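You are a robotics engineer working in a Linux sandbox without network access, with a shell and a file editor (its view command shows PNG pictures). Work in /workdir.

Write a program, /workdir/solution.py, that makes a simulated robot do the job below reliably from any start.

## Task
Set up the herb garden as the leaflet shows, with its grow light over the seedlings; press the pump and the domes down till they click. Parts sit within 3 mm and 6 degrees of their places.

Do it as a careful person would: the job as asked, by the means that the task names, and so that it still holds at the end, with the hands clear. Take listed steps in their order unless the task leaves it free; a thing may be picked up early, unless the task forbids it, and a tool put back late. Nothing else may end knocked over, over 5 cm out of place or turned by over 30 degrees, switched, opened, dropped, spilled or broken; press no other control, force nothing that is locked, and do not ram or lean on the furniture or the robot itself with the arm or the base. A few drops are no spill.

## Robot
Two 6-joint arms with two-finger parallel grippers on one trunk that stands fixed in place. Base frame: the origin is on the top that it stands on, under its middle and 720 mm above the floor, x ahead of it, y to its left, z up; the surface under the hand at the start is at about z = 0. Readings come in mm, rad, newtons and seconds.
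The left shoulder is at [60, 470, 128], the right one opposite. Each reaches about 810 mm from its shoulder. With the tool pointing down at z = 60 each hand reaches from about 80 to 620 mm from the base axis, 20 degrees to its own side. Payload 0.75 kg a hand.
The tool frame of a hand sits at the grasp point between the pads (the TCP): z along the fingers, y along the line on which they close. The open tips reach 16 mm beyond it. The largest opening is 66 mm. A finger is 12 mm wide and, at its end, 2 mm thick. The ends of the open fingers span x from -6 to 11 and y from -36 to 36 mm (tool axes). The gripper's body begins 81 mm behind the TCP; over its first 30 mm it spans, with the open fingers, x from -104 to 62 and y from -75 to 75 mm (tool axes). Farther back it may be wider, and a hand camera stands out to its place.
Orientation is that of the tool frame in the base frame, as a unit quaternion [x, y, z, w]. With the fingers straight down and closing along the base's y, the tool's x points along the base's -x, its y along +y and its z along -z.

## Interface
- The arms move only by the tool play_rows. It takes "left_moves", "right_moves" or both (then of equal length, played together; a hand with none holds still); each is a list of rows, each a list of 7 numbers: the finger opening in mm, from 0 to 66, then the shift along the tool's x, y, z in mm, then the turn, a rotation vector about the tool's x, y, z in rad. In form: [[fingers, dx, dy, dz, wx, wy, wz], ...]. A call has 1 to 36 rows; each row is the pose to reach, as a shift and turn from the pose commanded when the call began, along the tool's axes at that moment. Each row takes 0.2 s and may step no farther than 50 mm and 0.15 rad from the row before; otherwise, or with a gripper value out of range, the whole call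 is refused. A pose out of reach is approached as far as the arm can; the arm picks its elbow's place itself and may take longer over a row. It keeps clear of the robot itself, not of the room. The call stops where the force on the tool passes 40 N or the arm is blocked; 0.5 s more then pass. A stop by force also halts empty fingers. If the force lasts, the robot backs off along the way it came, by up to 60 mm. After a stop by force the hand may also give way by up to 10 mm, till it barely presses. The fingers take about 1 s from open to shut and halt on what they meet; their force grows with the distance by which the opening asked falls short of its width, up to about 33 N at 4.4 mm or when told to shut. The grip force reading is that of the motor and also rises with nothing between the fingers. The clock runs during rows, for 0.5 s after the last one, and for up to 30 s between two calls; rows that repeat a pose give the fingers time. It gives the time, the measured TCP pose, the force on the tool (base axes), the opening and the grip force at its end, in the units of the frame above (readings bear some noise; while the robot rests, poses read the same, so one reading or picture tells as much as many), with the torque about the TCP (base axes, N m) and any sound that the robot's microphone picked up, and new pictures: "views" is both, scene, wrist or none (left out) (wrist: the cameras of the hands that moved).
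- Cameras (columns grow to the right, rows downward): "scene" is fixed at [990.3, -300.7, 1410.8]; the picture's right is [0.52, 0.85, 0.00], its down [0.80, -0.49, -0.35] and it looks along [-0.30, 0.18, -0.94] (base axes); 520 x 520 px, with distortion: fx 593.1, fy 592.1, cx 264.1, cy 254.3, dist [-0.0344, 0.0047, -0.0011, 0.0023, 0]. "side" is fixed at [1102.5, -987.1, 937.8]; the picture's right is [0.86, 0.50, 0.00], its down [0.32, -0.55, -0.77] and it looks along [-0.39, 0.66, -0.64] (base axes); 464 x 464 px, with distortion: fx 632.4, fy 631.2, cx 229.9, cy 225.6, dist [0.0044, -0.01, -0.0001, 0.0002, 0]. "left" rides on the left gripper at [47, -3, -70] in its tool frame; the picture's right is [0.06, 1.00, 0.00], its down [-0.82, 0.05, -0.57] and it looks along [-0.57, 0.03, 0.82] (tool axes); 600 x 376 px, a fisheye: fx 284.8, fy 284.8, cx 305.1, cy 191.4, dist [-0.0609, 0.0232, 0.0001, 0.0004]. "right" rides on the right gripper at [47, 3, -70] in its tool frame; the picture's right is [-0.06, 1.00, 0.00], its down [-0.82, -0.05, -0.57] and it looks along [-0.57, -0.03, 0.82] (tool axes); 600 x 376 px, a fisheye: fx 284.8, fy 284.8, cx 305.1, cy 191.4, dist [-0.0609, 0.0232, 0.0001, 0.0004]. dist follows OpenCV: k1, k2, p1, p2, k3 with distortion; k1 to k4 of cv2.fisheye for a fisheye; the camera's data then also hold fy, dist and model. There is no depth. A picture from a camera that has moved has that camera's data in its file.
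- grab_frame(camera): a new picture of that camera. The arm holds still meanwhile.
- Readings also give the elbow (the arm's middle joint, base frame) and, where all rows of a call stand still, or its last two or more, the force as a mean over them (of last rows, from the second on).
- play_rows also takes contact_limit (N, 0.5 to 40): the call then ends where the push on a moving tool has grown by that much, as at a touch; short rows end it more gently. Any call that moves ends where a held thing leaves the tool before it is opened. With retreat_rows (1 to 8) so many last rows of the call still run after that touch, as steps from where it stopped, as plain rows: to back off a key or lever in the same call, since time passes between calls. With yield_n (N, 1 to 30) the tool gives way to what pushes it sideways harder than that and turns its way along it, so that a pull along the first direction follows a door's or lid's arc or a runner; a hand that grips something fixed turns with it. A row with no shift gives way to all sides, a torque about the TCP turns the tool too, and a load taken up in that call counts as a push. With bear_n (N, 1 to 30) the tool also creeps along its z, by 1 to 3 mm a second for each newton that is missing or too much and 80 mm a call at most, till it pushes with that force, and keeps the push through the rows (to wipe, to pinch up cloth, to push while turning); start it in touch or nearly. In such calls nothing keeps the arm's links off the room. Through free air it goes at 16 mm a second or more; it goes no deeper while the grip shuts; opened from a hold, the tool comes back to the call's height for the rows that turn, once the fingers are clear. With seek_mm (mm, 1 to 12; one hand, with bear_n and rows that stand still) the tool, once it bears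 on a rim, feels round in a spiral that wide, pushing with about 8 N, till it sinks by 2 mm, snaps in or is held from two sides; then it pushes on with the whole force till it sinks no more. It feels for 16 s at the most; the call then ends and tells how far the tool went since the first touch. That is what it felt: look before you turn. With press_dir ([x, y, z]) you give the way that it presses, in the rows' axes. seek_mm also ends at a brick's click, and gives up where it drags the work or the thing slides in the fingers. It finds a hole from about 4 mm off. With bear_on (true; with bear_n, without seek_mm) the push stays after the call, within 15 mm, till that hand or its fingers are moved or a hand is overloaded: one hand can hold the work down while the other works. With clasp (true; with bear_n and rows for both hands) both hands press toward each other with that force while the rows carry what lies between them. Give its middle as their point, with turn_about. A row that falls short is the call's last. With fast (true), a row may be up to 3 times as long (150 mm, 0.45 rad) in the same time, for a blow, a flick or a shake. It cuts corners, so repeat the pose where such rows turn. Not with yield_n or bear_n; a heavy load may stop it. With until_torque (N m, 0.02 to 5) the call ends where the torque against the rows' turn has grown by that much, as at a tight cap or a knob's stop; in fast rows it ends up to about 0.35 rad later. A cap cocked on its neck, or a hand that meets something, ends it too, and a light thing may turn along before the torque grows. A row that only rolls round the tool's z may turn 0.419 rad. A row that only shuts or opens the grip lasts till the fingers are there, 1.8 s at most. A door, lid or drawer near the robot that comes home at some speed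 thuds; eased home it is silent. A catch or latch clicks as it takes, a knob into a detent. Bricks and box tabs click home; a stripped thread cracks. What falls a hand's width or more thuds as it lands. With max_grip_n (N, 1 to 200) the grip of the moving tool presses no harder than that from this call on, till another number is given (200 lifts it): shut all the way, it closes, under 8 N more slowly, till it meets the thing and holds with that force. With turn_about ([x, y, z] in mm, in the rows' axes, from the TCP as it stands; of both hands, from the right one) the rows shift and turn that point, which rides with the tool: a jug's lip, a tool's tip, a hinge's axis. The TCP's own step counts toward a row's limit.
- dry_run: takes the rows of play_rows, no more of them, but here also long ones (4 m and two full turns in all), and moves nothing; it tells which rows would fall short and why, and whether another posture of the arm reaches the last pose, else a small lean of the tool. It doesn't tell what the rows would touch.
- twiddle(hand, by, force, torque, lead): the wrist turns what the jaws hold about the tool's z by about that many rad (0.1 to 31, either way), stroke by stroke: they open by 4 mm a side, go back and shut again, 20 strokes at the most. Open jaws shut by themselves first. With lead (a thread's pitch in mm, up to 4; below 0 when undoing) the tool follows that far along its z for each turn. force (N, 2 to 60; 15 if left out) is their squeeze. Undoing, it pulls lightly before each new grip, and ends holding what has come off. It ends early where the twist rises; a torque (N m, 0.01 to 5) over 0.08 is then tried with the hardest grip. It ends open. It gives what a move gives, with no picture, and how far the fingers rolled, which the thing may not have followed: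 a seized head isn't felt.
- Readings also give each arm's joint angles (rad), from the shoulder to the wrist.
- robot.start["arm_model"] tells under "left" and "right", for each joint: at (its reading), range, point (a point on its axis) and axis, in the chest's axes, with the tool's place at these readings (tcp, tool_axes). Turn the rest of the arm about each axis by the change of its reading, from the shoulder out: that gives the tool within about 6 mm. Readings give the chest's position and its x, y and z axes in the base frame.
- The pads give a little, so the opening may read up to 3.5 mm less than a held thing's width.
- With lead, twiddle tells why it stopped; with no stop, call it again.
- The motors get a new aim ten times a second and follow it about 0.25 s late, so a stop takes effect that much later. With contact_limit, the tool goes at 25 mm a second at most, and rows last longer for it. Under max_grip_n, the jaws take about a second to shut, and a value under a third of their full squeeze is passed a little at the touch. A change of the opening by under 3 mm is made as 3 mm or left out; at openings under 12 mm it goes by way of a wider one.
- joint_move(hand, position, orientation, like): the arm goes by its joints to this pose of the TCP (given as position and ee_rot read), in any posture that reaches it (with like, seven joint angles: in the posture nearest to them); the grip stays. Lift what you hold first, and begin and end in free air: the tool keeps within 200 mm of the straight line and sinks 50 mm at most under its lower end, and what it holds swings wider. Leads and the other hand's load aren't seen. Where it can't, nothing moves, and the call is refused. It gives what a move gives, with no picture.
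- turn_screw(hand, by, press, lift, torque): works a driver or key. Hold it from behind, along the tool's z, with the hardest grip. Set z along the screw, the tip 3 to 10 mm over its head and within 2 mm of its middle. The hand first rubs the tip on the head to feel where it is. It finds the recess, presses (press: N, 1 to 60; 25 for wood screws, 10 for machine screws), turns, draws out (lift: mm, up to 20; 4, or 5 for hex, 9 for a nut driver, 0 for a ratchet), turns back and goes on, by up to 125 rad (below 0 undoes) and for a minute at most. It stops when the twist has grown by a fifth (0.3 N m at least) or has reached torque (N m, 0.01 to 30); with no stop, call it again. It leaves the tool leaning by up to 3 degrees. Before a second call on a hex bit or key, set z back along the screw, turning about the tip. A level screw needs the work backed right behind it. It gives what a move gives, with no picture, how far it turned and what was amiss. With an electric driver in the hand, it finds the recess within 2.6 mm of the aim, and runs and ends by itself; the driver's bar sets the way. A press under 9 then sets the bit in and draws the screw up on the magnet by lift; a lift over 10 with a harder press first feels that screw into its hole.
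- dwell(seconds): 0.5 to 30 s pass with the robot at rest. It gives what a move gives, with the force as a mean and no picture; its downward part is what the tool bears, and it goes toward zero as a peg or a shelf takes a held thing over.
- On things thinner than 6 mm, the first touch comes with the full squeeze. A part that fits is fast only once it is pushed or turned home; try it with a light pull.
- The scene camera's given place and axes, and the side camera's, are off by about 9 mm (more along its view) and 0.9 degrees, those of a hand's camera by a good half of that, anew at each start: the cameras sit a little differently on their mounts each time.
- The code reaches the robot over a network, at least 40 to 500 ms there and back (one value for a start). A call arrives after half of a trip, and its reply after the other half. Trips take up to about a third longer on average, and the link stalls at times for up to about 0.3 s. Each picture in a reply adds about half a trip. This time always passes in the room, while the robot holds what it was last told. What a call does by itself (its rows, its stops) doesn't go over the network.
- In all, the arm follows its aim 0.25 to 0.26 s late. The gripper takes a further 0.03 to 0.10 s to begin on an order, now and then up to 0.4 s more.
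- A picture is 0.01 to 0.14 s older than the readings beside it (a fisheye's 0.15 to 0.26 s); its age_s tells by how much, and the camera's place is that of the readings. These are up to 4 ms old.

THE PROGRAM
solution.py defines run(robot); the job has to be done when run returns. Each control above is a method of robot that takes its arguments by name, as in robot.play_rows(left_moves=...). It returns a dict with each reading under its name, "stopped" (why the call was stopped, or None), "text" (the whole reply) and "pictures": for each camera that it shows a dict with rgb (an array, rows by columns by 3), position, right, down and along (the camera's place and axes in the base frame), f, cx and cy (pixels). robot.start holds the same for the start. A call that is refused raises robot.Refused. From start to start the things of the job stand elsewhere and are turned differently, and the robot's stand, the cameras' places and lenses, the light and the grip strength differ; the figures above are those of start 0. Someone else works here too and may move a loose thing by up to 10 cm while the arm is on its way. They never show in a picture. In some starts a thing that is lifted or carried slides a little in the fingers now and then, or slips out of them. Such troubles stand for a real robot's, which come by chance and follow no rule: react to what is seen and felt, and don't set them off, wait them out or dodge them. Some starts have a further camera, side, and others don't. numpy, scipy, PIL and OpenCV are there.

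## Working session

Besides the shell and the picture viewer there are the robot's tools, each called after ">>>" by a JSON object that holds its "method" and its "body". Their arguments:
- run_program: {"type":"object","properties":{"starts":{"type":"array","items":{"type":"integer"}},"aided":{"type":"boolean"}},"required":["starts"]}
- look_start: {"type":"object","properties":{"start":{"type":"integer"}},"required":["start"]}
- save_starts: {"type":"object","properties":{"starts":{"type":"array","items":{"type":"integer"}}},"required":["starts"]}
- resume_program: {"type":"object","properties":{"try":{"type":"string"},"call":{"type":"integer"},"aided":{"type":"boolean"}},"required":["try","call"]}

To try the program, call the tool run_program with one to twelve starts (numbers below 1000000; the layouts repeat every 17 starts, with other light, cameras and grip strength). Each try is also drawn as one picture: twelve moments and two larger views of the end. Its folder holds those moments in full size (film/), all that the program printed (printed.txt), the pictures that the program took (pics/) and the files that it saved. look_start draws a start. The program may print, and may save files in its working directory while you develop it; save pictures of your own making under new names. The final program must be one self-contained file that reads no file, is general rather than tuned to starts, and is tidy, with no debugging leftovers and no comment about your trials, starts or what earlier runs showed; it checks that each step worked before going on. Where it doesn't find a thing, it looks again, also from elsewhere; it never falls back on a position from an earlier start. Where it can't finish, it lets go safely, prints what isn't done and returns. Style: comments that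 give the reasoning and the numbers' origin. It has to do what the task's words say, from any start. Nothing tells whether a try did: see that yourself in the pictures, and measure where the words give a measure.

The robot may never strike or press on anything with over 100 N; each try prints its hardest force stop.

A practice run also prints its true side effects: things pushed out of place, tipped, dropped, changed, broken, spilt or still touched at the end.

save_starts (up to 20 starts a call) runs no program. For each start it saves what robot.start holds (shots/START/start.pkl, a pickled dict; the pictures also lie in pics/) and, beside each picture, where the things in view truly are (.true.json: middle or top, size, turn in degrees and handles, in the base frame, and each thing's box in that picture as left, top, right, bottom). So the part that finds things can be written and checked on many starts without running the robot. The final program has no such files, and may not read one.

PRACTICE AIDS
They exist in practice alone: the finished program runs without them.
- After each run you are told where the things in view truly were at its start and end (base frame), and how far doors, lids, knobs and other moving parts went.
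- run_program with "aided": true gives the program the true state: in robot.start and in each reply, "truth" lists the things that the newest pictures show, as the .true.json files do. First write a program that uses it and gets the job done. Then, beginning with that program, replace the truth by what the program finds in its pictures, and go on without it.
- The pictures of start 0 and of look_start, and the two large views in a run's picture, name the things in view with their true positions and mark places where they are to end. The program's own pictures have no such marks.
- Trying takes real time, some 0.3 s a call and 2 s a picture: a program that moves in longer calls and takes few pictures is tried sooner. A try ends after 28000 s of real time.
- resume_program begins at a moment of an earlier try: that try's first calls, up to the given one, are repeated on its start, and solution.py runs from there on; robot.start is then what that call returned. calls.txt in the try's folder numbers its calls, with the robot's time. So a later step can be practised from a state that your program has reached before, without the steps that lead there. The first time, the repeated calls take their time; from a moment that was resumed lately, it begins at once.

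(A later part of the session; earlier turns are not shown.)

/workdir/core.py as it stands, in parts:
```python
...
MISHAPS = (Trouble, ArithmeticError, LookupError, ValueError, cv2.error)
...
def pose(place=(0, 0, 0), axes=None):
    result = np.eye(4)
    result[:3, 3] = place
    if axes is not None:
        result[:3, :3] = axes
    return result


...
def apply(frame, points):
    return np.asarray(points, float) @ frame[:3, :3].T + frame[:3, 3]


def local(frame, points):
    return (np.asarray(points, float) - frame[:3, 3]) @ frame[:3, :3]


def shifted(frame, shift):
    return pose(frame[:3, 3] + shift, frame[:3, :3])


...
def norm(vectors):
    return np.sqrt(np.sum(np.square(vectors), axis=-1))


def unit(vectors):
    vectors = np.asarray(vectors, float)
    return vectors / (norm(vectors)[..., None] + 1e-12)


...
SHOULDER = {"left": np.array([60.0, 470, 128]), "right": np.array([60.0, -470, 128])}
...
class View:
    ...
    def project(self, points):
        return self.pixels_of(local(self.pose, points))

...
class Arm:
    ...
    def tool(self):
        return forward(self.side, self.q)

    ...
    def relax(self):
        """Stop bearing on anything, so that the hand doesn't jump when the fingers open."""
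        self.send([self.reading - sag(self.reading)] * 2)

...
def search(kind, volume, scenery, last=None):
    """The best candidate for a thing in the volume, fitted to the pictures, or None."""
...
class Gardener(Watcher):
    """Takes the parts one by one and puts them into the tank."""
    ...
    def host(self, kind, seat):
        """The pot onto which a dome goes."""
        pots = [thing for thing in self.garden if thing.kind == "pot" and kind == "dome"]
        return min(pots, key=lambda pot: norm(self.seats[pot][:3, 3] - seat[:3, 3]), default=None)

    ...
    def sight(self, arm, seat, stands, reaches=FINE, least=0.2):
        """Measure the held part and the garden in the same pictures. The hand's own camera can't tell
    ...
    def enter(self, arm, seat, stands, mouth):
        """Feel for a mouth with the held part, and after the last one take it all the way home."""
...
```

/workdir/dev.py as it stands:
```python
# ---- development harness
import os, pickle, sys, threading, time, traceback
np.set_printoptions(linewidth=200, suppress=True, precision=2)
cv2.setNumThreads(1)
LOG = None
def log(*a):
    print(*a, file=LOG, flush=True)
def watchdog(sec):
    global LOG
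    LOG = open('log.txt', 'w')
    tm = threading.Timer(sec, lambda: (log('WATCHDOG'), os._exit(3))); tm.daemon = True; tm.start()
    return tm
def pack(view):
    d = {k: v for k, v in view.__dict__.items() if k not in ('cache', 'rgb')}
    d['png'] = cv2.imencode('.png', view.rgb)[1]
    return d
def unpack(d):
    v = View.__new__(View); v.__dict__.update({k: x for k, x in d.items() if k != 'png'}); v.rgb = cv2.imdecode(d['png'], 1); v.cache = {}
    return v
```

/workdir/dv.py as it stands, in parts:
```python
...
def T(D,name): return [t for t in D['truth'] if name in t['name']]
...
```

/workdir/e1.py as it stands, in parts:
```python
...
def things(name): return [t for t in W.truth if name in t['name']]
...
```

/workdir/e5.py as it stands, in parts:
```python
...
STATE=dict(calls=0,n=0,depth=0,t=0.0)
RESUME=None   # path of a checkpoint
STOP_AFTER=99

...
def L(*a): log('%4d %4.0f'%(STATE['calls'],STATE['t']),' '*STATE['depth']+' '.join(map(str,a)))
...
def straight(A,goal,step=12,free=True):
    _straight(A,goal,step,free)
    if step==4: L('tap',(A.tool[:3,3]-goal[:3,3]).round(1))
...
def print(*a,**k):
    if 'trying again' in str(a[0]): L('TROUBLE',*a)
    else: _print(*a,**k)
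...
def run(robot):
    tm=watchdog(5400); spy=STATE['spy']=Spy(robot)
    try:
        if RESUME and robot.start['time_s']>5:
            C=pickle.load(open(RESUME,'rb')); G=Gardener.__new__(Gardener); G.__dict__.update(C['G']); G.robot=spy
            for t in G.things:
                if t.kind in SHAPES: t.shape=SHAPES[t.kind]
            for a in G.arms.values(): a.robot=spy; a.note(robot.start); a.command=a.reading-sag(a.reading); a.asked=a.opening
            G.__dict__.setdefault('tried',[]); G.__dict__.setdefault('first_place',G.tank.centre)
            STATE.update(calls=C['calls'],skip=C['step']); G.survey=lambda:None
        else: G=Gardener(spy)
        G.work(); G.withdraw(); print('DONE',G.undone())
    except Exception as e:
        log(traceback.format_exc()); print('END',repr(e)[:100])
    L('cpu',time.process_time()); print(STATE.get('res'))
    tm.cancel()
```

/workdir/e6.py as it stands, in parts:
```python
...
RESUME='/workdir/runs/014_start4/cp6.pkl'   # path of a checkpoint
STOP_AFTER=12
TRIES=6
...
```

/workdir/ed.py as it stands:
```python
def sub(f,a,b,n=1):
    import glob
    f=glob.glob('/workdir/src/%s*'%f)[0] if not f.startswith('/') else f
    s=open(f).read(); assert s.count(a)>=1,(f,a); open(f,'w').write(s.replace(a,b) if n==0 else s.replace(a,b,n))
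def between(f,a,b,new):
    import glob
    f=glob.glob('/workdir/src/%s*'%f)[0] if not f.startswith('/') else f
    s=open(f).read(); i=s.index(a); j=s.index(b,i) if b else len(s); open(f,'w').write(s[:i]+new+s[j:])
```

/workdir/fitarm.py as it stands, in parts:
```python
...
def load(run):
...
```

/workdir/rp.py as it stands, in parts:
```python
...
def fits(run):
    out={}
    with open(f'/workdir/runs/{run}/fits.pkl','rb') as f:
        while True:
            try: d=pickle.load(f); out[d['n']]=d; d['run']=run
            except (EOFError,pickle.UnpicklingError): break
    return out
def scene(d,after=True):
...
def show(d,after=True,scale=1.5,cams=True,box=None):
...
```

```bash
cd /workdir && cat src/60_vision*; grep -n "dome" runs/023_start2009/log.txt | sed -n 1,5p; wc -l runs/023_start2009/log.txt
```

```text
# ------------------------------------------------------------------ vision

def ramp(value, zero, one):
    return np.clip((value - zero) / (one - zero), 0, 1)


def likeness(colour, tint):
    """How much (0 to 1) tints look like a colour. A tint is log(red / green), log(blue / green) and
    the brightness over that of the table, whose wood reads about (0.25, -0.31, 1)."""
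    red, blue, bright = tint[..., 0], tint[..., 1], tint[..., 2]
    warm = red - blue
    grey = ramp(warm, 0.26, 0.1) * ramp(red, -0.26, -0.16) * ramp(blue, 0.35, 0.2)
    if colour == "dark":
        return grey * ramp(bright, 1.15, 0.85)
    if colour == "white":
        return grey * ramp(bright, 0.7, 1.1)
    if colour == "glass":
        return ramp(warm, 0.42, 0.22) * ramp(red, -0.26, -0.16) * ramp(bright, 0.7, 1.1)
    if colour == "peat":
        return ramp(warm, 0.08, 0.2) * ramp(warm, 0.6, 0.42) * ramp(bright, 0.9, 0.62)
    if colour == "mint":
        return ramp(red, -0.12, -0.26) * ramp(blue, -0.46, -0.34) * ramp(blue, 0.02, -0.07)
    if colour == "leaf":
        return ramp(red, -0.12, -0.3) * ramp(blue, -0.32, -0.48)
    if colour == "red":
        return ramp(red, 0.42, 0.7)
    if colour == "blue":
        return ramp(blue, 0.18, 0.36) * ramp(red, -0.1, -0.25)
    if colour == "paper":               # with all its print, it is anything but wood
        return ramp(warm, 0.4, 0.25)
    return np.full(red.shape, 0.5)      # bare metal mirrors whatever is near


def tints(view):
    """The picture's tints, less the camera's colour cast; the wood in view sets the exposure."""
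    if "tints" not in view.cache:
        logs = np.log(cv2.GaussianBlur(view.rgb.astype(np.float32), (0, 0), 0.7) + 6)
        tint = np.stack([logs[..., 0] - logs[..., 1], logs[..., 2] - logs[..., 1], np.exp(logs[..., 1])], -1)
        some = tint[::6, ::6].reshape(-1, 3)
        wood = some[(some[:, 0] > 0.1) & (some[:, 0] < 0.45) & (some[:, 1] < -0.15)]
        tint[..., :2] -= view.cast
        tint[..., 2] /= np.clip(np.median(wood[:, 2]), 80, 150) if len(wood) > 100 else 115
        view.cache["tints"] = tint
    return view.cache["tints"]


def colour_cast(views):
    """The tint of the white things on the table: the tank, the leaflet and the light."""
    white = []
    for view in views:
        pixels = np.mgrid[4:view.rgb.shape[1]:4, 4:view.rgb.shape[0]:4].reshape(2, -1).T
        on_table = (view.rays(pixels)[:, 2] < -0.5) & (view.at_height(pixels, 0)[:, 0] < 680)
        colours = view.rgb[pixels[on_table, 1], pixels[on_table, 0]] + 6.0
        colours = colours[(colours[:, 1] > 140) & (colours.max(1) < 255)]
        white.append(np.log(colours[:, [0, 2]] / colours[:, 1:2]))
    white, cast = np.vstack(white), np.zeros(2)
    for within in (0.2, 0.15, 0.1, 0.07):
        near = norm(white - cast) < within
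        cast = np.median(white[near], 0) if near.sum() > 50 else cast
    return cast


def free_pixels(view):
    """Where the picture shows neither a hand nor the black beyond the fisheye's circle."""
    if "free" not in view.cache:
        pixels = np.mgrid[2:view.rgb.shape[0]:4, 2:view.rgb.shape[1]:4][::-1].transpose(1, 2, 0)
        rays = view.rays(pixels.reshape(-1, 2))
        free = (rays @ view.pose[:3, 2] > 0.57) & ~hidden(view.place, view.place + 600 * rays, view.cover)
        free = cv2.erode(free.reshape(pixels.shape[:2]).astype(np.uint8), np.ones((5, 5), np.uint8))
        view.cache["free"] = cv2.resize(free, view.rgb.shape[1::-1], interpolation=cv2.INTER_NEAREST)
    return view.cache["free"]


def sample(image, pixels):
    flat = pixels.reshape(-1, pixels.shape[-2], 2).astype(np.float32)
    values = cv2.remap(image, flat, None, cv2.INTER_LINEAR, borderMode=cv2.BORDER_REPLICATE)
    return values.reshape(pixels.shape[:-1] + image.shape[2:])


def in_picture(view, points, border=4):
    seen = local(view.pose, points)
    pixels = view.pixels_of(seen)
    inside = ((pixels > border) & (pixels < np.array(view.rgb.shape[1::-1]) - border - 1)).all(-1)
    return inside & (seen[..., 2] > 0.57 * norm(seen))      # the fisheye's circle ends at about 58 degrees


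def hidden(eye, points, things):
    """Which points the things hide from the eye."""
    result = np.zeros(len(points), bool)
    for thing in things:
        near = thing.in_sight_lines(eye, points) & ~result
        if near.any():
            entry = thing.shape.crossings(local(thing.pose, eye), local(thing.pose, points[near])).min(1)
            result[near] = (1 - entry) * norm(points[near] - eye) > 2
    return result


def contour(shape, frame, view, others):
    """The visible points of a shape's edges: their places, the directions across them (outward),
    their colours, and whether the same colour lies beyond."""
    eye = local(frame, view.place)
    edges = shape.edges
    sight = unit(eye - edges[:, :3])
    facing_a, facing_b = np.sum(edges[:, 6:9] * sight, 1), np.sum(edges[:, 9:12] * sight, 1)
    crease = (np.minimum(facing_a, facing_b) > 0.15) & (edges[:, 15] == 0) & (edges[:, 12] < 1)
    chosen = np.flatnonzero(((facing_a > 0) != (facing_b > 0)) | crease)
    edges, sight, crease = edges[chosen], sight[chosen], crease[chosen]
    out = np.cross(edges[:, 3:6], sight)
    usable = norm(out) > 0.3
    out = unit(out) * np.sign(np.sum(out * (edges[:, 6:9] + edges[:, 9:12]), 1))[:, None]
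    points = edges[:, :3] + out * edges[:, 12:13]
    entry = shape.crossings(eye, points + out * np.where(crease, 0, 1.0)[:, None])
    entry[edges[:, 14:15] == np.arange(entry.shape[1])] = np.inf
    usable &= (entry.min(1) - 1) * norm(points - eye) > np.where(crease, -1.5, 0.5)
    alike = crease | (np.isfinite(entry.min(1)) & (np.array(shape.colours)[entry.argmin(1)] == edges[:, 13]))
    points, out = apply(frame, points), out @ frame[:3, :3].T
    usable &= in_picture(view, points)
    margin = out * (3 * norm(points - view.place) / view.focal[0])[:, None]
    for probe in (points + margin, points - margin):
        usable[usable] = ~hidden(view.place, probe[usable], others)
    return points[usable], out[usable], edges[usable, 13].astype(int), alike[usable]


def edge_offsets(view, points, out, colours, alike, reach):
    """How far outward (mm) of each contour point the picture's edge lies, the size of a pixel there,
    and how clear (0 to 1) the edge is. The search goes so many mm either way."""
    pixel = norm(points - view.place) / view.focal[0]
    span = max(2.5, reach / np.median(pixel))
    step = max(0.5, span / 16)
    offsets = np.arange(-round((span + 2) / step), round((span + 2) / step) + 1) * step
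    tint = sample(tints(view), view.project(points[:, None] + out[:, None] * (pixel[:, None] * offsets)[..., None]))
    like = np.zeros(tint.shape[:2])
    for colour in set(colours):
        like[colours == colour] = likeness(COLOURS[colour], tint[colours == colour])
    root = np.sqrt(tint[..., 2:]) * np.exp(0.5 * np.concatenate([tint[..., :2], 0 * tint[..., :1]], -1))
    gap = max(1, round(1.75 / step))
    slope = norm(np.gradient(root, axis=1))[:, gap:-gap] / step
    inside, outside = like[:, :-2 * gap], like[:, 2 * gap:]
    fitting = np.where(alike[:, None], 0.4 * np.maximum(inside, outside), inside * (1 - 0.7 * outside))
    clear = slope / (slope + 0.04) * fitting
    peak = (slope[:, 1:-1] >= slope[:, :-2]) & (slope[:, 1:-1] > slope[:, 2:])
    offsets = offsets[gap:-gap]
    score = clear[:, 1:-1] * peak * np.exp(-0.5 * (offsets[1:-1] / span) ** 2)
    rows, best = np.arange(len(points)), score.argmax(1) + 1
    before, at, after = slope[rows, best - 1], slope[rows, best], slope[rows, best + 1]
    fine = np.clip(0.5 * (before - after) / np.minimum(before - 2 * at + after, -1e-9), -0.5, 0.5)
    return (offsets[best] + fine * step) * pixel, pixel, clear[rows, best] * (score.max(1) > 0)


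class Freedom:
    """How far things may move together in a fit: turns about the pivot's axes (degrees), then shifts along them.
    With an anchor, that counts from this pose of the first thing, so that fit after fit can't drift off."""

    def __init__(self, things, pivot, spread, anchor=None):
        self.things, self.pivot = list(things), pivot
        self.spread = np.array(spread) * ([DEG] * 3 + [1] * 3)
        back = np.eye(4) if anchor is None else inverse(pivot) @ anchor @ inverse(things[0].pose) @ pivot
        self.home = twist_to(np.eye(4), back)


def screens(thing, view, scenery):
    return [other for other in scenery + view.cover if other.original is not thing]


def fit(freedoms, views, scenery, reaches, slack=0.7):
    """Move things until their edges lie on those in the pictures, seeking so far (mm) in each round.
    Each camera may give way by its slack (mm), so that what one picture shows keeps its relative place.
    Leaves each thing's support, and gives the poses to which the cameras gave way."""
    things = {thing: thing.pose for freedom in freedoms for thing in freedom.things}
    pivots = [freedom.pivot for freedom in freedoms] + [view.pose for view in views]
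    # The last unknowns are how much fatter each thing looks in each picture: blur moves outlines by a third of a pixel.
    spread = np.concatenate([freedom.spread for freedom in freedoms]
                            + [give * np.array([0.003] * 3 + [1] * 3) for give in np.broadcast_to(slack, len(views))]
                            + [np.full(len(things) * len(views), 0.3)])
    state, home = np.zeros((2, len(spread)))
    home[:6 * len(freedoms)] = np.ravel([freedom.home for freedom in freedoms])
    columns = {thing: [k for k, freedom in enumerate(freedoms) if thing in freedom.things] for thing in things}
    for reach in reaches:
        slopes, found = [np.zeros((0, len(state)))], [np.zeros((0, 6))]
        for (k, thing), (i, view) in itertools.product(enumerate(things), enumerate(views)):
            points, out, colours, alike = contour(thing.shape, thing.pose, view, screens(thing, view, scenery))
            if len(points) < 3:
                continue
            slope = np.zeros((len(points), len(state)))
            for column in columns[thing] + [len(freedoms) + i]:
                across = out @ pivots[column][:3, :3] * (1 if column < len(freedoms) else -1)
                slope[:, 6 * column:6 * column + 6] = np.c_[np.cross(local(pivots[column], points), across), across]
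            offset, pixel, clear = edge_offsets(view, points, out, colours, alike, reach)
            fat = 6 * len(pivots) + k * len(views) + i
            slope[:, fat] = pixel * ~alike
            slopes.append(slope)
            found.append(np.c_[offset - slope[:, fat] * state[fat], pixel, clear, alike, np.tile([k, i], (len(points), 1))])
        slopes, (offset, pixel, clear, alike, thing_of, view_of) = np.vstack(slopes), np.vstack(found).T
        change = np.zeros(len(state))
        for width in (0.8, 0.5, 0.35):
            # Neighbouring edge points share their errors, so each counts as a third.
            weight = clear / 3 / (pixel ** 2 + 0.1) / (1 + ((offset - slopes @ change) / np.maximum(width * reach, 0.6 * pixel)) ** 2)
            change = np.linalg.solve(slopes.T @ (slopes * weight[:, None]) + np.diag(spread ** -2.0),
                                     slopes.T @ (weight * offset) + (home - state) / spread ** 2)
        state += change
        moved = [pivot @ twisted(np.eye(4), twist) for pivot, twist in zip(pivots, state[:6 * len(pivots)].reshape(-1, 6))]
        for thing, start in things.items():
            thing.pose = start
            for column in columns[thing][::-1]:
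                thing.pose = moved[column] @ inverse(pivots[column]) @ thing.pose
        for view, camera in zip(views, moved[len(freedoms):]):
            view.pose = camera
    for view, camera in zip(views, pivots[len(freedoms):]):
        view.pose = camera
    good = np.minimum(clear / 0.25, 1) * np.exp(-0.5 * ((offset - slopes @ change) / np.hypot(0.8, pixel)) ** 2)
    for k, thing in enumerate(things):
        outline = (thing_of == k) & (alike == 0)
        thing.shown, thing.support = outline.sum(), good[outline].sum() / (outline.sum() + 5)
        thing.supports = [(good[outline & (view_of == i)].sum() + 5) / ((outline & (view_of == i)).sum() + 5) for i in range(len(views))]
    return moved[len(freedoms):]
11:  68  145  search dome [453. 369.  38.] 0.64 up 1.00
12:  68  145  search dome [409. 445.  36.] 0.59 up 1.00
13:  68  145  search dome [456. 517.  37.] 0.54 up 1.00
295: 558 1030 ######## step 10 dome cpu 50
297: 558 1030 lift L dome[453.3 368.8  37.7] [[-1.8  0.5 68.1] 13.60]
556 runs/023_start2009/log.txt
```

```bash
cd /workdir && sed -n 295,380p runs/023_start2009/log.txt | cut -c1-220; grep -h "=sits" runs/02[123]*/log.txt | wc -l
```

```text
 558 1030 ######## step 10 dome cpu 50
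 558 1030 =plan [L [[-1.8  0.5 68.1] 13.60] None]
 558 1030 lift L dome[453.3 368.8  37.7] [[-1.8  0.5 68.1] 13.60]
 564 1042   fit#141 [562, 564] dome 0.60[0.6 0.7] d[ 1.  -0.1  0.5] r[-0.5 -0.7 -0.1]
 566 1046   fit#142 [562, 564, 566] dome 0.62[0.6 0.7 0.7] d[-0.3 -0.  -0.3] r[-0.7 -0.6  0.2]
 571 1054   !! grip Trouble('the fingers missed the dome')
 571 1054  !! lift Trouble('the fingers missed the dome')
 571 1054 TROUBLE the fingers missed the dome; trying again
 571 1054 recover dome[454.  368.8  37.9] [-68.   0.  83.] False
 571 1054 =plan [L [[-0.5 -1.8 68.1] 13.60] None]
 571 1054 lift L dome[454.  368.8  37.9] [[-0.5 -1.8 68.1] 13.60]
 576 1064   fit#143 [574, 576] dome 0.19[0.3 0.2] d[ 5.6 -3.4  4.9] r[-0.3 -0.   0.1]
 578 1069   fit#144 [574, 576, 578] dome 0.19[0.2 0.3 0.2] d[ 3.  -4.6  1.8] r[-0.1  0.1  0.2]
 578 1069   find_again dome[454.  368.8  37.9]
 586 1087    search dome [469. 363.  38.] 0.57 up 1.00
 586 1087   !! grip Trouble('the dome was not where it had been')
 586 1087  !! lift Trouble('the dome was not where it had been')
 586 1087 TROUBLE the dome was not where it had been; trying again
 586 1087 recover dome[468.9 362.9  37.9] [-68.   0.  83.] False
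 586 1087 =plan [L [[-1.6 -0.9 68.1] 13.60] None]
 586 1087 lift L dome[468.9 362.9  37.9] [[-1.6 -0.9 68.1] 13.60]
 591 1097   fit#145 [589, 591] dome 0.46[0.6 0.5] d[-0.1  1.   0.1] r[ 0.6  0.4 -0.1]
 593 1102   fit#146 [589, 591, 593] dome 0.52[0.6 0.5 0.6] d[ 0.3 -1.3 -0.3] r[-1.   0.5 -0.8]
 598 1109  =grip opening 12.4 lean 22 camup -0.4 at [-0. -0. 58.]
 600 1111  fit#147 [600] dome 0.52[0.6] d[1.1 0.2 1.1] r[ 0.5 -1.5  0. ]
 600 1111 insert L [-68.   0.  83.]
 602 1120  =watch 1
 603 1120   fit#148 [603] tank 0.80[1.] d[ 0.1 -0.1  0.3] r[-0.  -0.  -0.1] | dome 0.57[0.6] d[-0.   0.4 -0.1] r[ 0.4 -0.  -0. ] | pot 0.50[0.9] d[0.2 0.5 0.3] r[-0.  -0.  -0.1]
 604 1120   fit#149 [604] tank 0.66[0.8] d[0. 0. 0.] r[ 0.  0. -0.]
 604 1120   fit#150 [603, 604] tank 0.77[1.  0.8] d[ 0.  0. -0.] r[ 0. -0.  0.] | dome 0.64[0.6 0.7] d[-0.   0.1  0. ] r[0.3 0.1 0. ] | pot 0.76[0.9 0.9] d[-0.  -0.  -0.2] r[ 0.  -0.1  0. ]
 604 1120  =sight off [-2.3 -0.1 54.3] tilt [0.2 0.7 0.4] w 12.4 slip [ 0.6 -1.   0.9]
 606 1122   fit#151 [606] tank 0.83[1.] d[-0.2 -0.4  0.2] r[-0.   0.  -0.1] | dome 0.62[0.7] d[0.  0.1 0.3] r[-0.  -0.1 -0. ] | pot 0.64[1.] d[-0.2 -0.3  0.3] r[-0.   0.  -0.1]
 607 1122   fit#152 [607] tank 0.66[0.8] d[-0.  0.  0.] r[ 0. -0.  0.]
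 607 1122   fit#153 [606, 607] tank 0.79[1.  0.8] d[-0.1  0.1  0. ] r[ 0.  -0.   0.1] | dome 0.62[0.7 0.6] d[ 0.1 -0.2 -0.3] r[0.2 0.2 0. ] | pot 0.81[1.  0.9] d[-0.1  0.  -0.1] r[ 0.  -0.   0.1]
 607 1122  =sight off [ 1.7  0.3 35.2] tilt [-0.3  0.6 -0.4] w 12.4 slip [ 0.7 -1.   0.9]
 611 1128  enter L [-68.   0.  83.] [[ 0.6  0.6  1.4  1.3  0.8 -1.9]] 12
 613 1130    fit#154 [613] tank 0.84[1.] d[-0.1 -0.2  0. ] r[-0.  0. -0.] | dome 0.52[0.6] d[-0.1  0.1  0.2] r[-0.1 -0.1  0. ] | pot 0.68[1.] d[-0.1 -0.1  0.2] r[-0.  0. -0.]
 614 1130    fit#155 [614] tank 0.76[0.9] d[ 0.  0. -0.] r[ 0. -0. -0.]
 614 1130    fit#156 [613, 614] tank 0.87[1.  0.9] d[-0.  0.  0.] r[ 0. -0.  0.] | dome 0.61[0.6 0.7] d[ 0.1 -0.1 -0.1] r[-0.1 -0.  -0. ] | pot 0.82[1.  0.9] d[-0.  0. -0.] r[ 0.1 -0.   0. ]
 614 1130   =sight off [ 1.1  2.2 16.4] tilt [ 0.4 -0.4 -0. ] w 12.4 slip [ 0.8 -1.1  0.9]
 617 1135   tap [-0.8  0.6 -1.8]
 617 1135   =reached 3.4
 618 1137    =lower True [ 0.6 -1.1  3.9]
 619 1138    =push -7.0 [485.6  57.  155.6] F[9.5, -8.6, 9.6]
 620 1140    =push -12.0 [485.2  57.5 155.4] F[-1.1, 1.2, 8.0]
 621 1141    =push -16.0 [485.2  57.4 155.3] F[9.4, -8.2, 19.7]
 622 1142    =push -20.0 [485.   57.7 155. ] F[4.1, -3.2, 18.5]
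 623 1144       REPLY None ['heard: snap']
 623 1144    =push -24.0 [484.3  58.3 153.6] F[0.5, -0.1, 18.7]
 624 1145   =press_home True h 0.0
 632 1158 fit#157 [630, 632] tank 0.90[1. 1.] d[ 0.6 -0.2 -0.2] r[-0.1  0.  -0.2] | dome 0.68[0.7 0.7] d[-0.7  0.  -1.2] r[-0.1  0.  -0.1]
 632 1158 =sits True off [-0.5 -1.2 -1. ] tilt [-0.  -0.1  0.1] 
 632 1158 ######## step 11 dome cpu 55
 632 1158 =plan [L [[-0.4  0.1 68.3] 13.60] None]
 632 1158 lift L dome[409.  445.1  36.4] [[-0.4  0.1 68.3] 13.60]
 637 1170   fit#158 [635, 637] dome 0.57[0.6 0.6] d[ 1.  -1.4  1.2] r[-0.2  0.  -0.1]
 640 1180   fit#159 [635, 637, 640] dome 0.60[0.6 0.6 0.7] d[-0.3 -0.  -0.4] r[-0.1  0.1 -0.2]
 646 1188  =grip opening 12.4 lean 15 camup -0.3 at [-0.  0. 58.]
 648 1190  fit#160 [648] dome 0.55[0.6] d[ 0.8 -0.6  1. ] r[-0.7 -1.2  0. ]
 648 1190 insert L [ 0.  0. 83.]
 650 1199  =watch 1
 651 1199   fit#161 [651] tank 0.88[1.] d[0.2 0.8 0.1] r[-0.  -0.   0.2] | dome 0.58[0.7] d[-1.   0.5  0.2] r[0.8 1.5 0. ] | pot 0.58[0.9] d[1.3 1.7 0.1] r[0.  0.  0.2]
 652 1199   fit#162 [652] tank 0.88[1.] d[ 0.  0. -0.] r[ 0. -0.  0.]
 652 1199   fit#163 [651, 652] tank 0.92[1. 1.] d[ 0.1 -0.  -0.2] r[ 0.  -0.1  0. ] | dome 0.64[0.7 0.7] d[-0.2  0.3  0.8] r[-0.  -0.2 -0. ] | pot 0.81[0.9 0.9] d[ 0.8 -0.5 -0.2] r[-0.  -0.1  0. ]
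 652 1199  =sight off [-0.3 -1.  71.2] tilt [0.4 2.3 0.1] w 12.4 slip [-0.7 -0.2  1.9]
 654 1201   fit#164 [654] tank 0.85[1.] d[-1.1  0.   0.4] r[-0.  0. -0.] | dome 0.56[0.6] d[ 0.1  0.1 -0.6] r[0.5 0.2 0. ] | pot 0.48[0.8] d[-1.8  0.4  0.4] r[-0.  0. -0.]
 655 1201   fit#165 [655] tank 0.86[1.] d[ 0.  0. -0.] r[ 0. -0. -0.]
 655 1201   fit#166 [654, 655] tank 0.90[0.9 1. ] d[ 0.  -0.1 -0.2] r[ 0.  -0.1  0. ] | dome 0.70[0.7 0.8] d[-0.1  0.   0.5] r[-0.4 -0.4 -0. ] | pot 0.81[0.9 1. ] d[ 0.6 -0.3 -0.1] r[ 0.  -0.1  0. ]
 655 1201  =sight off [ 2.6 -0.4 39.9] tilt [ 0.2  0.6 -0.1] w 12.4 slip [-0.8 -0.1  1.7]
 659 1207  enter L [ 0.  0. 83.] [[ 1.1  0.5  1.6 -1.8  0.5 -0.5]] 12
 661 1209    fit#167 [661] tank 0.86[1.] d[-0.5  0.6 -0.2] r[-0.   0.1  0. ] | dome 0.54[0.6] d[ 0.1 -0.1 -0.7] r[ 0.4  0.5 -0. ] | pot 0.61[0.8] d[-0.7  0.5 -0.3] r[-0.  0.  0.]
 662 1209    fit#168 [662] tank 0.86[1.] d[ 0.  0. -0.] r[ 0. -0. -0.]
 662 1209    fit#169 [661, 662] tank 0.91[1. 1.] d[ 0.  -0.  -0.1] r[ 0.  -0.1 -0. ] | dome 0.67[0.6 0.8] d[-0.   0.   0.5] r[-0.5 -0.6 -0. ] | pot 0.74[0.8 1. ] d[ 0.2 -0.1 -0.1] r[ 0.  -0.1 -0. ]
 662 1209   =sight off [ 3.5 -1.  14.3] tilt [-0.1  0.1  0.2] w 12.4 slip [-0.6 -0.2  1.6]
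 666 1216   tap [2.8 0.1 5.5]
 666 1216   =reached 11.0
 668 1217    fit#170 [668] tank 0.86[1.] d[ 0.3 -0.2  0.5] r[-0.   0.1 -0.1] | dome 0.56[0.6] d[-1.   0.3 -0.1] r[1.  2.  0.1] | pot 0.39[0.6] d[0.1 0.  0.5] r[-0.   0.1 -0.1]
 669 1217    fit#171 [669] tank 0.86[1.] d[ 0.  0. -0.] r[ 0. -0. -0.]
 669 1217    fit#172 [668, 669] tank 0.91[1. 1.] d[ 0.  -0.  -0.1] r[ 0.  -0.1 -0. ] | dome 0.68[0.6 0.8] d[ 0.1 -0.2  0.5] r[-0.6 -0.4 -0. ] | pot 0.66[0.7 1. ] d[ 0.2 -0.1 -0.1] r[ 0.  -0.1 -0. ]
 669 1217   =sight off [-0.   0.6 18.8] tilt [-0.   1.5  0.3] w 12.4 slip [-2.4  0.2  2. ]
 672 1222   tap [-1.1 -0.6 -1. ]
 672 1222   =reached 4.1
 673 1224    =lower False [-0.3 -0.1  4.4]
 674 1225    =push -7.0 [475.2 125.4 154.8] F[-7.2, 5.2, 0.6]
 675 1227    =push -12.0 [475.1 125.2 154.7] F[-0.6, -0.5, 7.6]
 676 1228    =push -16.0 [475.  125.  154.3] F[10.2, -7.6, 18.0]
270
```

```bash
cd /workdir && cat > /tmp/d1.py <<'E'
import re,glob,numpy as np
from rp import *
num=lambda s:np.array([float(x) for x in re.findall(r'-?\d+\.?\d*',s)])
rows=[]
for f in sorted(glob.glob('/workdir/runs/02[123]*/log.txt')):
    run=f.split('/')[-2]; F=fits(run); step=None; P=[]; low=None
    for l in open(f):
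        m=re.search(r'step (\d+) (\w+)',l)
        if m: step=m.group(2); P=[]
        if step!='dome': continue
        if ' insert ' in l and '!!' not in l: side=l.split('insert ')[1][0]; x=num(l.split('insert ')[1])[0]
        if '=lower' in l: low=num(l.split('[')[1]); P=[]
        if '=push' in l: v=num(l.split('=push')[1]); P.append(v)
        m=re.search(r'fit#(\d+)',l)
        if m: last=int(m.group(1))
        if '=sits True' in l and P:
            d=F[last]; T={i:(k,b) for i,(k,a,b) in d['things'].items()}
            tank=T[d['freedoms'][0][0][0]][1]; dome=T[d['freedoms'][1][0][0]][1]
            o=local(tank,apply(dome,25*Z))[:2]-[x,0]
            r=unit((P[0][1:3]-SHOULDER['left' if side=='L' else 'right'][:2])); t=np.array([-r[1],r[0]])
            ob=(tank[:3,:3]@np.r_[o,0])[:2]; dp=P[-1][1:3]-P[0][1:3]
            rows.append([low[:2]@r,low[:2]@t,dp@r,dp@t,ob@r,ob@t,norm(o),-P[-1][0]])
            print(run,side,x,np.round(rows[-1],1))
rows=np.array(rows); print('low r,t | push r,t | final r,t | norm | F'); print(rows.mean(0).round(2)); print(rows.std(0).round(2)); print(np.corrcoef(rows.T).round(2))
E
./py /tmp/d1.py
```

```text
021_start1013 L -68.0 [ 0.5  0.1 -1.1  0.5 -1.3 -0.4  1.3 24. ]
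021_start1013 L 0.0 [ 0.8 -0.2 -0.7 -0.2 -0.7 -0.8  1.  27. ]
021_start1013 L 68.0 [ 2.4 -0.4  0.2 -0.2  0.7 -0.2  0.8 20. ]
021_start1014 L -68.0 [ 0.8  0.1 -0.4  0.2 -0.6  0.1  0.6 20. ]
021_start1014 L 0.0 [ 1.5 -0.2 -1.7  0.1  0.2 -1.7  1.7 20. ]
021_start1014 L 68.0 [ 0.4 -0.   0.3  0.1 -1.2 -0.4  1.3 27. ]
021_start1016 L -68.0 [-0.1 -0.4 -0.3 -0.5 -0.9 -1.2  1.5 24. ]
021_start1016 L 0.0 [ 1.6  0.2 -1.4 -0.6 -2.4  0.8  2.6 24. ]
021_start1016 L 68.0 [ 1.8 -0.8 -2.   0.1 -0.2  0.6  0.6 20. ]
021_start1017 L -68.0 [-0.4  0.1 -0.1  0.1 -1.3 -0.5  1.4 24. ]
021_start1017 L 0.0 [-0.2 -0.6 -0.8  0.2 -2.  -0.2  2.  20. ]
021_start1017 L 68.0 [ 0.1 -0.9 -0.6  0.4 -2.3  0.5  2.3 24. ]
021_start1018 L -68.0 [ 0.8  0.1 -0.9  0.3 -0.5  0.9  1.  20. ]
021_start1018 L 0.0 [ 1.   0.  -0.   0.3 -0.4  0.7  0.8 24. ]
021_start1018 L 68.0 [ 0.8  0.2 -0.9 -0.3 -2.1  0.5  2.2 24. ]
021_start1024 L -68.0 [ 1.7  0.6 -0.4 -0.1 -0.  -0.   0.  20. ]
021_start1024 L 0.0 [ 2.2 -1.1  0.1  0.1 -0.3 -1.5  1.5 20. ]
021_start1024 L 68.0 [-0.1  0.7 -0.9  0.1  0.2  0.8  0.9 27. ]
021_start1025 L -68.0 [ 1.1 -0.3 -0.5  0.2 -1.1  0.4  1.2 20. ]
021_start1025 L 0.0 [ 0.6  0.2 -0.4 -0.3 -2.1  0.5  2.2 24. ]
021_start1025 L 68.0 [ 0.7  0.1 -0.5  0.2 -1.4  0.7  1.6 24. ]
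022_start2000 L -68.0 [ 1.   0.2 -1.1 -0.4 -0.9  0.3  1.  20. ]
022_start2000 L 0.0 [ 0.9  0.9 -1.3 -0.1 -1.2 -0.2  1.2 20. ]
022_start2000 L 68.0 [ 1.3  0.  -0.8  0.2 -2.3  0.6  2.3 24. ]
022_start2001 L -68.0 [ 2.3 -0.2 -0.9  0.4  1.2  0.3  1.3 20. ]
022_start2001 L 0.0 [ 1.3  0.  -0.4 -0.  -0.8 -0.2  0.8 20. ]
022_start2001 L 68.0 [ 1.6 -0.5  0.1 -0.2 -1.2 -1.   1.6 24. ]
022_start2002 L -68.0 [ 1.6 -0.4 -1.9  0.8 -1.3  0.   1.3 24. ]
022_start2002 L 0.0 [ 1.   0.8 -1.6 -0.1  0.5  0.7  0.8 24. ]
022_start2002 L 68.0 [ 0.6  0.1  0.1 -0.7  0.7  0.3  0.8 24. ]
022_start2003 L -68.0 [ 0.9 -0.2 -0.7  0.7 -1.8 -1.4  2.2 24. ]
022_start2003 L 0.0 [ 1.3 -1.  -1.2  0.7  0.2 -0.8  0.8 24. ]
022_start2003 L 68.0 [ 1.7  0.4 -0.8 -0.1 -0.3  0.6  0.6 20. ]
022_start2004 L -68.0 [ 0.8  0.4 -1.1  0.  -0.6 -0.9  1.1 20. ]
022_start2005 L 68.0 [ 1.5 -0.4 -0.5 -0.4 -0.7 -1.5  1.7 20. ]
022_start2005 L 0.0 [ 0.9  0.7 -1.2 -0.2 -1.2  0.5  1.3 20. ]
022_start2005 L -68.0 [ 3.2  0.1 -2.4  0.  -1.1 -0.5  1.2 24. ]
022_start2006 L -68.0 [ 0.3  0.3 -1.3  0.2 -0.3  0.3  0.4 20. ]
022_start2006 L 0.0 [ 2.3  0.6 -0.2 -0.1  0.1  0.3  0.4 20. ]
022_start2006 L 68.0 [ 1.1  0.3 -2.  -1.   0.  -0.9  0.9 20. ]
023_start2007 L -68.0 [ 0.8  0.1  0.   0.8 -1.2  0.1  1.2 20. ]
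023_start2007 L 0.0 [ 1.1  0.4 -1.3  0.1  2.3  0.8  2.4 24. ]
023_start2007 L 68.0 [ 0.4 -0.2 -1.3  0.3 -0.7 -0.2  0.7 27. ]
023_start2008 L -68.0 [ 1.5  0.6 -1.1 -0.4  0.2 -0.3  0.4 20. ]
023_start2008 L 0.0 [ 1.   0.  -1.9  0.3  0.3  0.   0.3 24. ]
023_start2008 L 68.0 [ 2.7 -0.2 -0.9 -0.6 -0.8 -0.3  0.9 20. ]
023_start2009 L -68.0 [ 1.2 -0.4 -1.8  0.  -1.2 -0.6  1.3 24. ]
023_start2009 L 0.0 [-0.2 -0.3 -0.  -0.1  0.7 -2.3  2.4 24. ]
023_start2009 L 68.0 [ 0.4  0.3  0.5 -0.4 -2.2 -0.2  2.3 20. ]
023_start2010 L -68.0 [ 1.4  0.8 -1.3 -0.1 -2.8  2.   3.4 24. ]
023_start2010 L 0.0 [ 1.6  0.1  0.3 -0.5  0.9  0.2  0.9 27. ]
023_start2010 L 68.0 [ 0.8 -0.1 -0.7 -0.3  0.3  1.3  1.3 24. ]
023_start2011 L -68.0 [ 1.1  1.  -1.8  0.2 -3.   1.   3.1 24. ]
023_start2011 L 0.0 [ 1.   1.6 -1.6 -0.2 -1.  -0.1  1.  24. ]
023_start2011 L 68.0 [ 0.8  1.1 -0.1 -0.6 -0.5  1.3  1.4 20. ]
023_start2012 L -68.0 [ 0.2 -0.1 -2.4 -1.2 -2.1 -0.6  2.2 24. ]
023_start2012 L 0.0 [ 1.9 -0.7 -0.4  0.1 -0.6 -1.2  1.3 24. ]
023_start2012 L 68.0 [ 0.1 -0.   0.   0.  -2.4  0.1  2.4 24. ]
023_start2013 L -68.0 [ 1.1 -0.5 -1.3 -0.3 -1.1 -0.6  1.3 20. ]
023_start2013 L 0.0 [ 1.9 -0.  -1.3  0.2  0.2 -0.5  0.5 24. ]
023_start2013 L 68.0 [ 0.1 -0.8  0.2 -0.3 -1.7 -0.2  1.8 24. ]
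low r,t | push r,t | final r,t | norm | F
[ 1.06  0.03 -0.83 -0.04 -0.77 -0.07  1.35 22.54]
[0.74 0.52 0.72 0.39 1.05 0.79 0.7  2.33]
[[ 1.   -0.04 -0.21  0.01  0.27 -0.02 -0.26 -0.3 ]
 [-0.04  1.   -0.18 -0.22 -0.02  0.47 -0.03 -0.05]
 [-0.21 -0.18  1.   -0.01  0.05 -0.08  0.    0.  ]
 [ 0.01 -0.22 -0.01  1.    0.01  0.03 -0.05  0.09]
 [ 0.27 -0.02  0.05  0.01  1.   -0.13 -0.6  -0.11]
 [-0.02  0.47 -0.08  0.03 -0.13  1.    0.08  0.05]
 [-0.26 -0.03  0.   -0.05 -0.6   0.08  1.    0.25]
 [-0.3  -0.05  0.    0.09 -0.11  0.05  0.25  1.  ]]
```

```bash
cd /workdir && cp -r src src_024 && grep -n "^FINE\|^COARSE\|FINE =\|COARSE" src/[1-8]* | head -5; cat > /tmp/p1.py <<'E'
from ed import sub
sub('90','''                    self.enter(arm, seat, stands, mouth)
            arm.relax()
''','''                    self.enter(arm, seat, stands, mouth)
            if kind == "dome":
                with contextlib.suppress(*MISHAPS):     # it has clicked, so it is to be let go whatever happens
                    self.centre(arm, seat, stands)
            arm.relax()
''')
sub('90','''    def offset(self, part):
''','''    def centre(self, arm, seat, stands):
        """The plays of the deck, a pot and its plug can add up to over 3 mm. So a dome that has clicked serves as a handle
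        to slide its pot to the middle. The hand is aimed 2 mm too deep, lest it lift the pot."""
        dome, pot = arm.held, self.host("dome", seat)
        for _ in range(4):
            pot.pose = shifted(pot.pose, (dome.pose - pot.pose)[:3, 3] * [1, 1, 0])
            self.sight(arm, seat, stands)
            miss = (self.tank.pose @ seat - (dome.pose + pot.pose) / 2)[:3, 3] * [1, 1, 0]
            if not 1 < norm(miss) < 5:
                return
            arm.straight(shifted(arm.tool, miss - 2 * Z), step=4, free=False)
            arm.relax()

    def offset(self, part):
''')
E
./py /tmp/p1.py; cat >> e5.py <<'E'
_sight2=Gardener.sight
def sight2(G,arm,seat,*a):
    _sight2(G,arm,seat,*a)
    if STATE.get('centring'):
        F=G.tank.pose@seat@pose(axes=seat[:3,:3].T)
        L('CENTRE dome',local(F,arm.held.pose[:3,3]).round(1),'pot',local(F,G.host('dome',seat).pose[:3,3]).round(1),'tool',arm.tool[:3,3].round(1))
Gardener.sight=sight2
_centre=Gardener.centre
def centre(G,*a):
    STATE['centring']=True
    try: _centre(G,*a)
    finally: STATE['centring']=False
Gardener.centre=centre
_sits3=Gardener.sits
def sits3(G,part):
    L('FINAL',part.kind,(local(G.tank.pose,part.centre)-G.seats[part][:3,3])[:2].round(1)); return _sits3(G,part)
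Gardener.sits=sits3
E
for r in 023_start2010 023_start2011 023_start2012; do grep "step 10" runs/$r/log.txt; done; cat e7.py | head -20; cat build.py
```

```text
src/80_survey.py:7:COARSE, FINE = (8, 6, 4, 3, 2, 1.5, 1.2), (4, 3, 2, 1.5, 1.2)           # how far the rounds of a fit seek
src/80_survey.py:187:    def refit(self, thing, views, reaches=COARSE):
 570 1145 ######## step 10 dome cpu 48
 656 1239 ######## step 10 dome cpu 56
 586 1285 ######## step 10 dome cpu 55
import copy, json, re
STATE=dict(calls=0,n=0,depth=0,t=0.0)
RESUME='/workdir/runs/018_start1008/cp2.pkl'
STOP_AFTER=2

LENIENT=()
class Spy:
    def __init__(s,robot): s.r=robot; s.start=robot.start; s.Refused=robot.Refused; s.truth={}
    def _done(s,rep):
        STATE['calls']+=1; STATE['t']=rep.get('time_s',STATE['t'])
        if rep.get('truth'): s.truth=rep['truth']
        return rep
    def grab_frame(s,**k): return s._done(s.r.grab_frame(**k))
    def play_rows(s,**k):
        rep=s._done(s.r.play_rows(**k))
        extra=[l for l in rep['text'].split('\n') if not re.match(r'(time_s|left_|right_|chest|(left|right) joints allow)',l) and l.strip() and 'stops so far' not in l]
        if extra or rep['stopped']: L('  REPLY',rep['stopped'],extra)
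        return rep
def L(*a): log('%4d %4.0f'%(STATE['calls'],STATE['t']),' '*STATE['depth']+' '.join(map(str,a)))
def brief(a):
import glob,sys
src=''.join(open(f).read() for f in sorted(glob.glob('/workdir/src/*.py')))
open('/workdir/core.py','w').write(src)
if len(sys.argv)>1:
    dev='' if sys.argv[1]=='final' else '\n\n'+open('/workdir/dev.py').read()+('' if sys.argv[1]=='dev' else '\n\n'+open(sys.argv[1]).read())
    open('/workdir/solution.py','w').write(src+dev)
```

```bash
cd /workdir && python3 - <<'E'
s=open('e5.py').read()
s=s.replace("RESUME=None   # path of a checkpoint","RESUME={1145:'023_start2010/cp10',1239:'023_start2011/cp10',1285:'023_start2012/cp10'}")
s=s.replace("STOP_AFTER=99","STOP_AFTER=12")
s=s.replace("C=pickle.load(open(RESUME,'rb'))","C=pickle.load(open('/workdir/runs/%s.pkl'%RESUME[min(RESUME,key=lambda t:abs(t-robot.start['time_s']))],'rb'))")
open('e8.py','w').write(s)
E
python3 build.py e8.py
```

```text
(no output)
```

>>> {"method": "resume_program", "body": {"try": "023_start2010", "call": 570}}

```text
start 2010: the program ran to its end; ended at 1390 s after 140 calls; force stops 0; side effects: none; picture: runs/025_start2010/film.png
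truly, at the start (base frame, mm): herb garden tank middle [476.0, 80.0, 43.0], turned 93.0 degrees; level float middle [571.0, -187.0, 61.0], turned 95.0 degrees; garden deck middle [413.0, -371.0, 20.0], turned -83.0 degrees; net pot middle [574.0, -364.0, 36.0], turned 36.0 degrees; basil seedling middle [590.0, 496.0, 46.0], turned -84.0 degrees; net pot middle [430.0, -152.0, 36.0], turned -17.0 degrees; basil seedling middle [293.0, 337.0, 19.0], turned 103.0 degrees; net pot middle [508.0, -122.0, 36.0], turned -79.0 degrees; basil seedling middle [611.0, 411.0, 46.0], turned -142.0 degrees; grow light middle [462.0, 397.0, 17.0], turned 101.0 degrees; water pump middle [579.0, -287.0, 24.0], turned 95.0 degrees; seedling dome middle [477.0, 351.0, 39.0], turned 101.0 degrees; seedling dome middle [419.0, 415.0, 39.0], turned 101.0 degrees; seedling dome middle [449.0, 496.0, 39.0], turned 101.0 degrees; seedling board middle [473.0, 399.0, 4.0], turned 101.0 degrees; herb garden leaflet middle [176.0, -28.0, 133.0], turned 89.0 degrees
truly, at the end (base frame, mm): herb garden tank middle [476.0, 79.0, 43.0], turned 93.0 degrees; level float middle [502.0, 197.0, 59.0], turned 171.0 degrees; garden deck middle [476.0, 92.0, 87.0], turned 93.0 degrees; net pot middle [479.0, 26.0, 68.0], turned 111.0 degrees; basil seedling middle [473.0, 161.0, 82.0], turned -138.0 degrees; net pot middle [475.0, 93.0, 68.0], turned -107.0 degrees; basil seedling middle [480.0, 26.0, 82.0], turned -93.0 degrees; net pot middle [474.0, 161.0, 68.0], turned 12.0 degrees; basil seedling middle [475.0, 94.0, 82.0], turned 168.0 degrees; grow light middle [462.0, 397.0, 17.0], turned 101.0 degrees; water pump middle [475.0, 93.0, 22.0], turned -87.0 degrees; seedling dome middle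 [479.0, 26.0, 114.0], turned -75.0 degrees; seedling dome middle [475.0, 93.0, 114.0], turned 76.0 degrees; seedling dome middle [474.0, 161.0, 114.0], turned 105.0 degrees; herb garden leaflet middle [176.0, -28.0, 133.0], turned 89.0 degrees; seedling board middle [473.0, 399.0, 4.0], turned 101.0 degrees
END Trouble('dev stop')
['dome 1231', 'dome 85', 'dome 74']
```

```bash
cd /workdir; grep -h "CENTRE\|FINAL\|TROUBLE\|push -2\|step\|!!" runs/025_start2010/log.txt | cut -c1-170
```

```text
 570    0 ######## step 10 dome cpu 1
 606 1211    =push -20.0 [467.   23.4 150.9] F[-7.1, 8.6, 14.2]
 607 1212    =push -24.0 [467.   23.3 150.8] F[-0.8, 1.0, 22.2]
 608 1214    =push -27.0 [467.5  23.1 149.3] F[9.6, -13.8, 32.8]
 611 1215  CENTRE dome [1.5 0.6 3.3] pot [ -0.    0.1 -43. ] tool [467.4  23.  149.4]
 619 1231 FINAL dome [2. 1.]
 619 1231 ######## step 11 dome cpu 5
 651 1288    =push -20.0 [473.6  88.7 152.6] F[7.3, -6.7, 24.7]
 652 1289    =push -24.0 [474.   88.7 152. ] F[5.4, -3.4, 25.3]
 655 1290  CENTRE dome [-2.1 -0.4  0.4] pot [  0.1  -0.1 -42.9] tool [473.9  88.7 152. ]
 659 1294  CENTRE dome [-1.   0.6  0.5] pot [ -0.    0.1 -43. ] tool [472.5  89.4 152.2]
 668 1316 FINAL dome [-0.3  0.1]
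 668 1316 ######## step 12 dome cpu 10
 699 1371    =push -20.0 [472.7 156.4 150.8] F[7.7, -6.3, 19.9]
 702 1372  CENTRE dome [ 0.2  0.1 -0.1] pot [ -0.1  -0.1 -42.9] tool [472.9 156.  151.2]
 710 1390 FINAL dome [ 0.4 -1.5]
```

```bash
cd /workdir && sed -n '/699 1371/,$p' runs/025_start2010/log.txt | cut -c1-230; cat > /tmp/d2.py <<'E'
from rp import *
import sys
F=fits(sys.argv[1]); ims=[]
for n in map(int,sys.argv[2:]):
    d=F[n]; V,S,FR=scene(d); dome=FR[1].things[0]
    for im,v,c in zip(show(d,scale=4),V,d['cams']):
        v.pose=c; p=(v.project(apply(dome.pose,10*Z)[None])[0]*4).astype(int)
        im=cv2.copyMakeBorder(im,400,400,400,400,cv2.BORDER_CONSTANT)
        ims.append(im[p[1]+100:p[1]+700,p[0]+80:p[0]+720])
cv2.imwrite('/tmp/o.png',np.vstack([np.hstack(ims[i:i+2]) for i in range(0,len(ims)-1,2)]))
E
```

```text
 699 1371       REPLY None ['heard: snap']
 699 1371    =push -20.0 [472.7 156.4 150.8] F[7.7, -6.3, 19.9]
 700 1372   =press_home True h -0.3
 701 1372   fit#48 [701] tank 0.87[1.] d[-0.1  0.2 -0.2] r[-0.  0.  0.] | dome 0.56[0.6] d[-0.   0.2 -0.1] r[ 0.4  0.4 -0. ] | pot 0.00[0.3] d[ 0.   0.2 -0.3] r[-0.  0.  0.]
 702 1372   fit#49 [702] tank 0.65[1.] d[ 0.  0. -0.] r[ 0. -0.  0.]
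 702 1372   fit#50 [701, 702] tank 0.89[1. 1.] d[ 0. -0.  0.] r[-0.  -0.   0.1] | dome 0.63[0.6 0.7] d[-0.  -0.   0.2] r[ 0.1  0.  -0. ] | pot 0.27[0.4 0.8] d[ 0.1 -0.1  0.1] r[0.  0.  0.1]
 702 1372  =sight off [-0.1  0.2 -0.1] tilt [ 0.4  0.5 -0.2] w 12.2 slip [-1.3  2.   1.4]
 702 1372  CENTRE dome [ 0.2  0.1 -0.1] pot [ -0.1  -0.1 -42.9] tool [472.9 156.  151.2]
 710 1390 fit#51 [708, 710] tank 0.91[1.  0.9] d[-0.  -0.2  0.3] r[ 0.1  0.  -0. ] | dome 0.82[0.8 0.9] d[1.3 0.2 0.1] r[ 0.4 -0.2 -0.1]
 710 1390 FINAL dome [ 0.4 -1.5]
 710 1390 =sits True off [ 1.6  0.5 -0.3] tilt [ 0.3 -0.2 -0.1] 
Traceback (most recent call last):
  File "solution.py", line 2638, in run
    G.work(); G.withdraw(); print('DONE',G.undone())
    ~~~~~~^^
  File "solution.py", line 2454, in work
    self.install("light", pose(SOCKET + LEVEL["light"] * Z))
    ~~~~~~~~~~~~^^^^^^^^^^^^^^^^^^^^^^^^^^^^^^^^^^^^^^^^^^^^
  File "solution.py", line 2605, in install
    if k>STOP_AFTER: raise Trouble('dev stop')
                     ^^^^^^^^^^^^^^^^^^^^^^^^^
<run_path>.Trouble: dev stop

 710 1390 cpu 13.527725734
```

```bash
cd /workdir && ./py /tmp/d2.py 025_start2010 50 51
```

```text
(no output)
```

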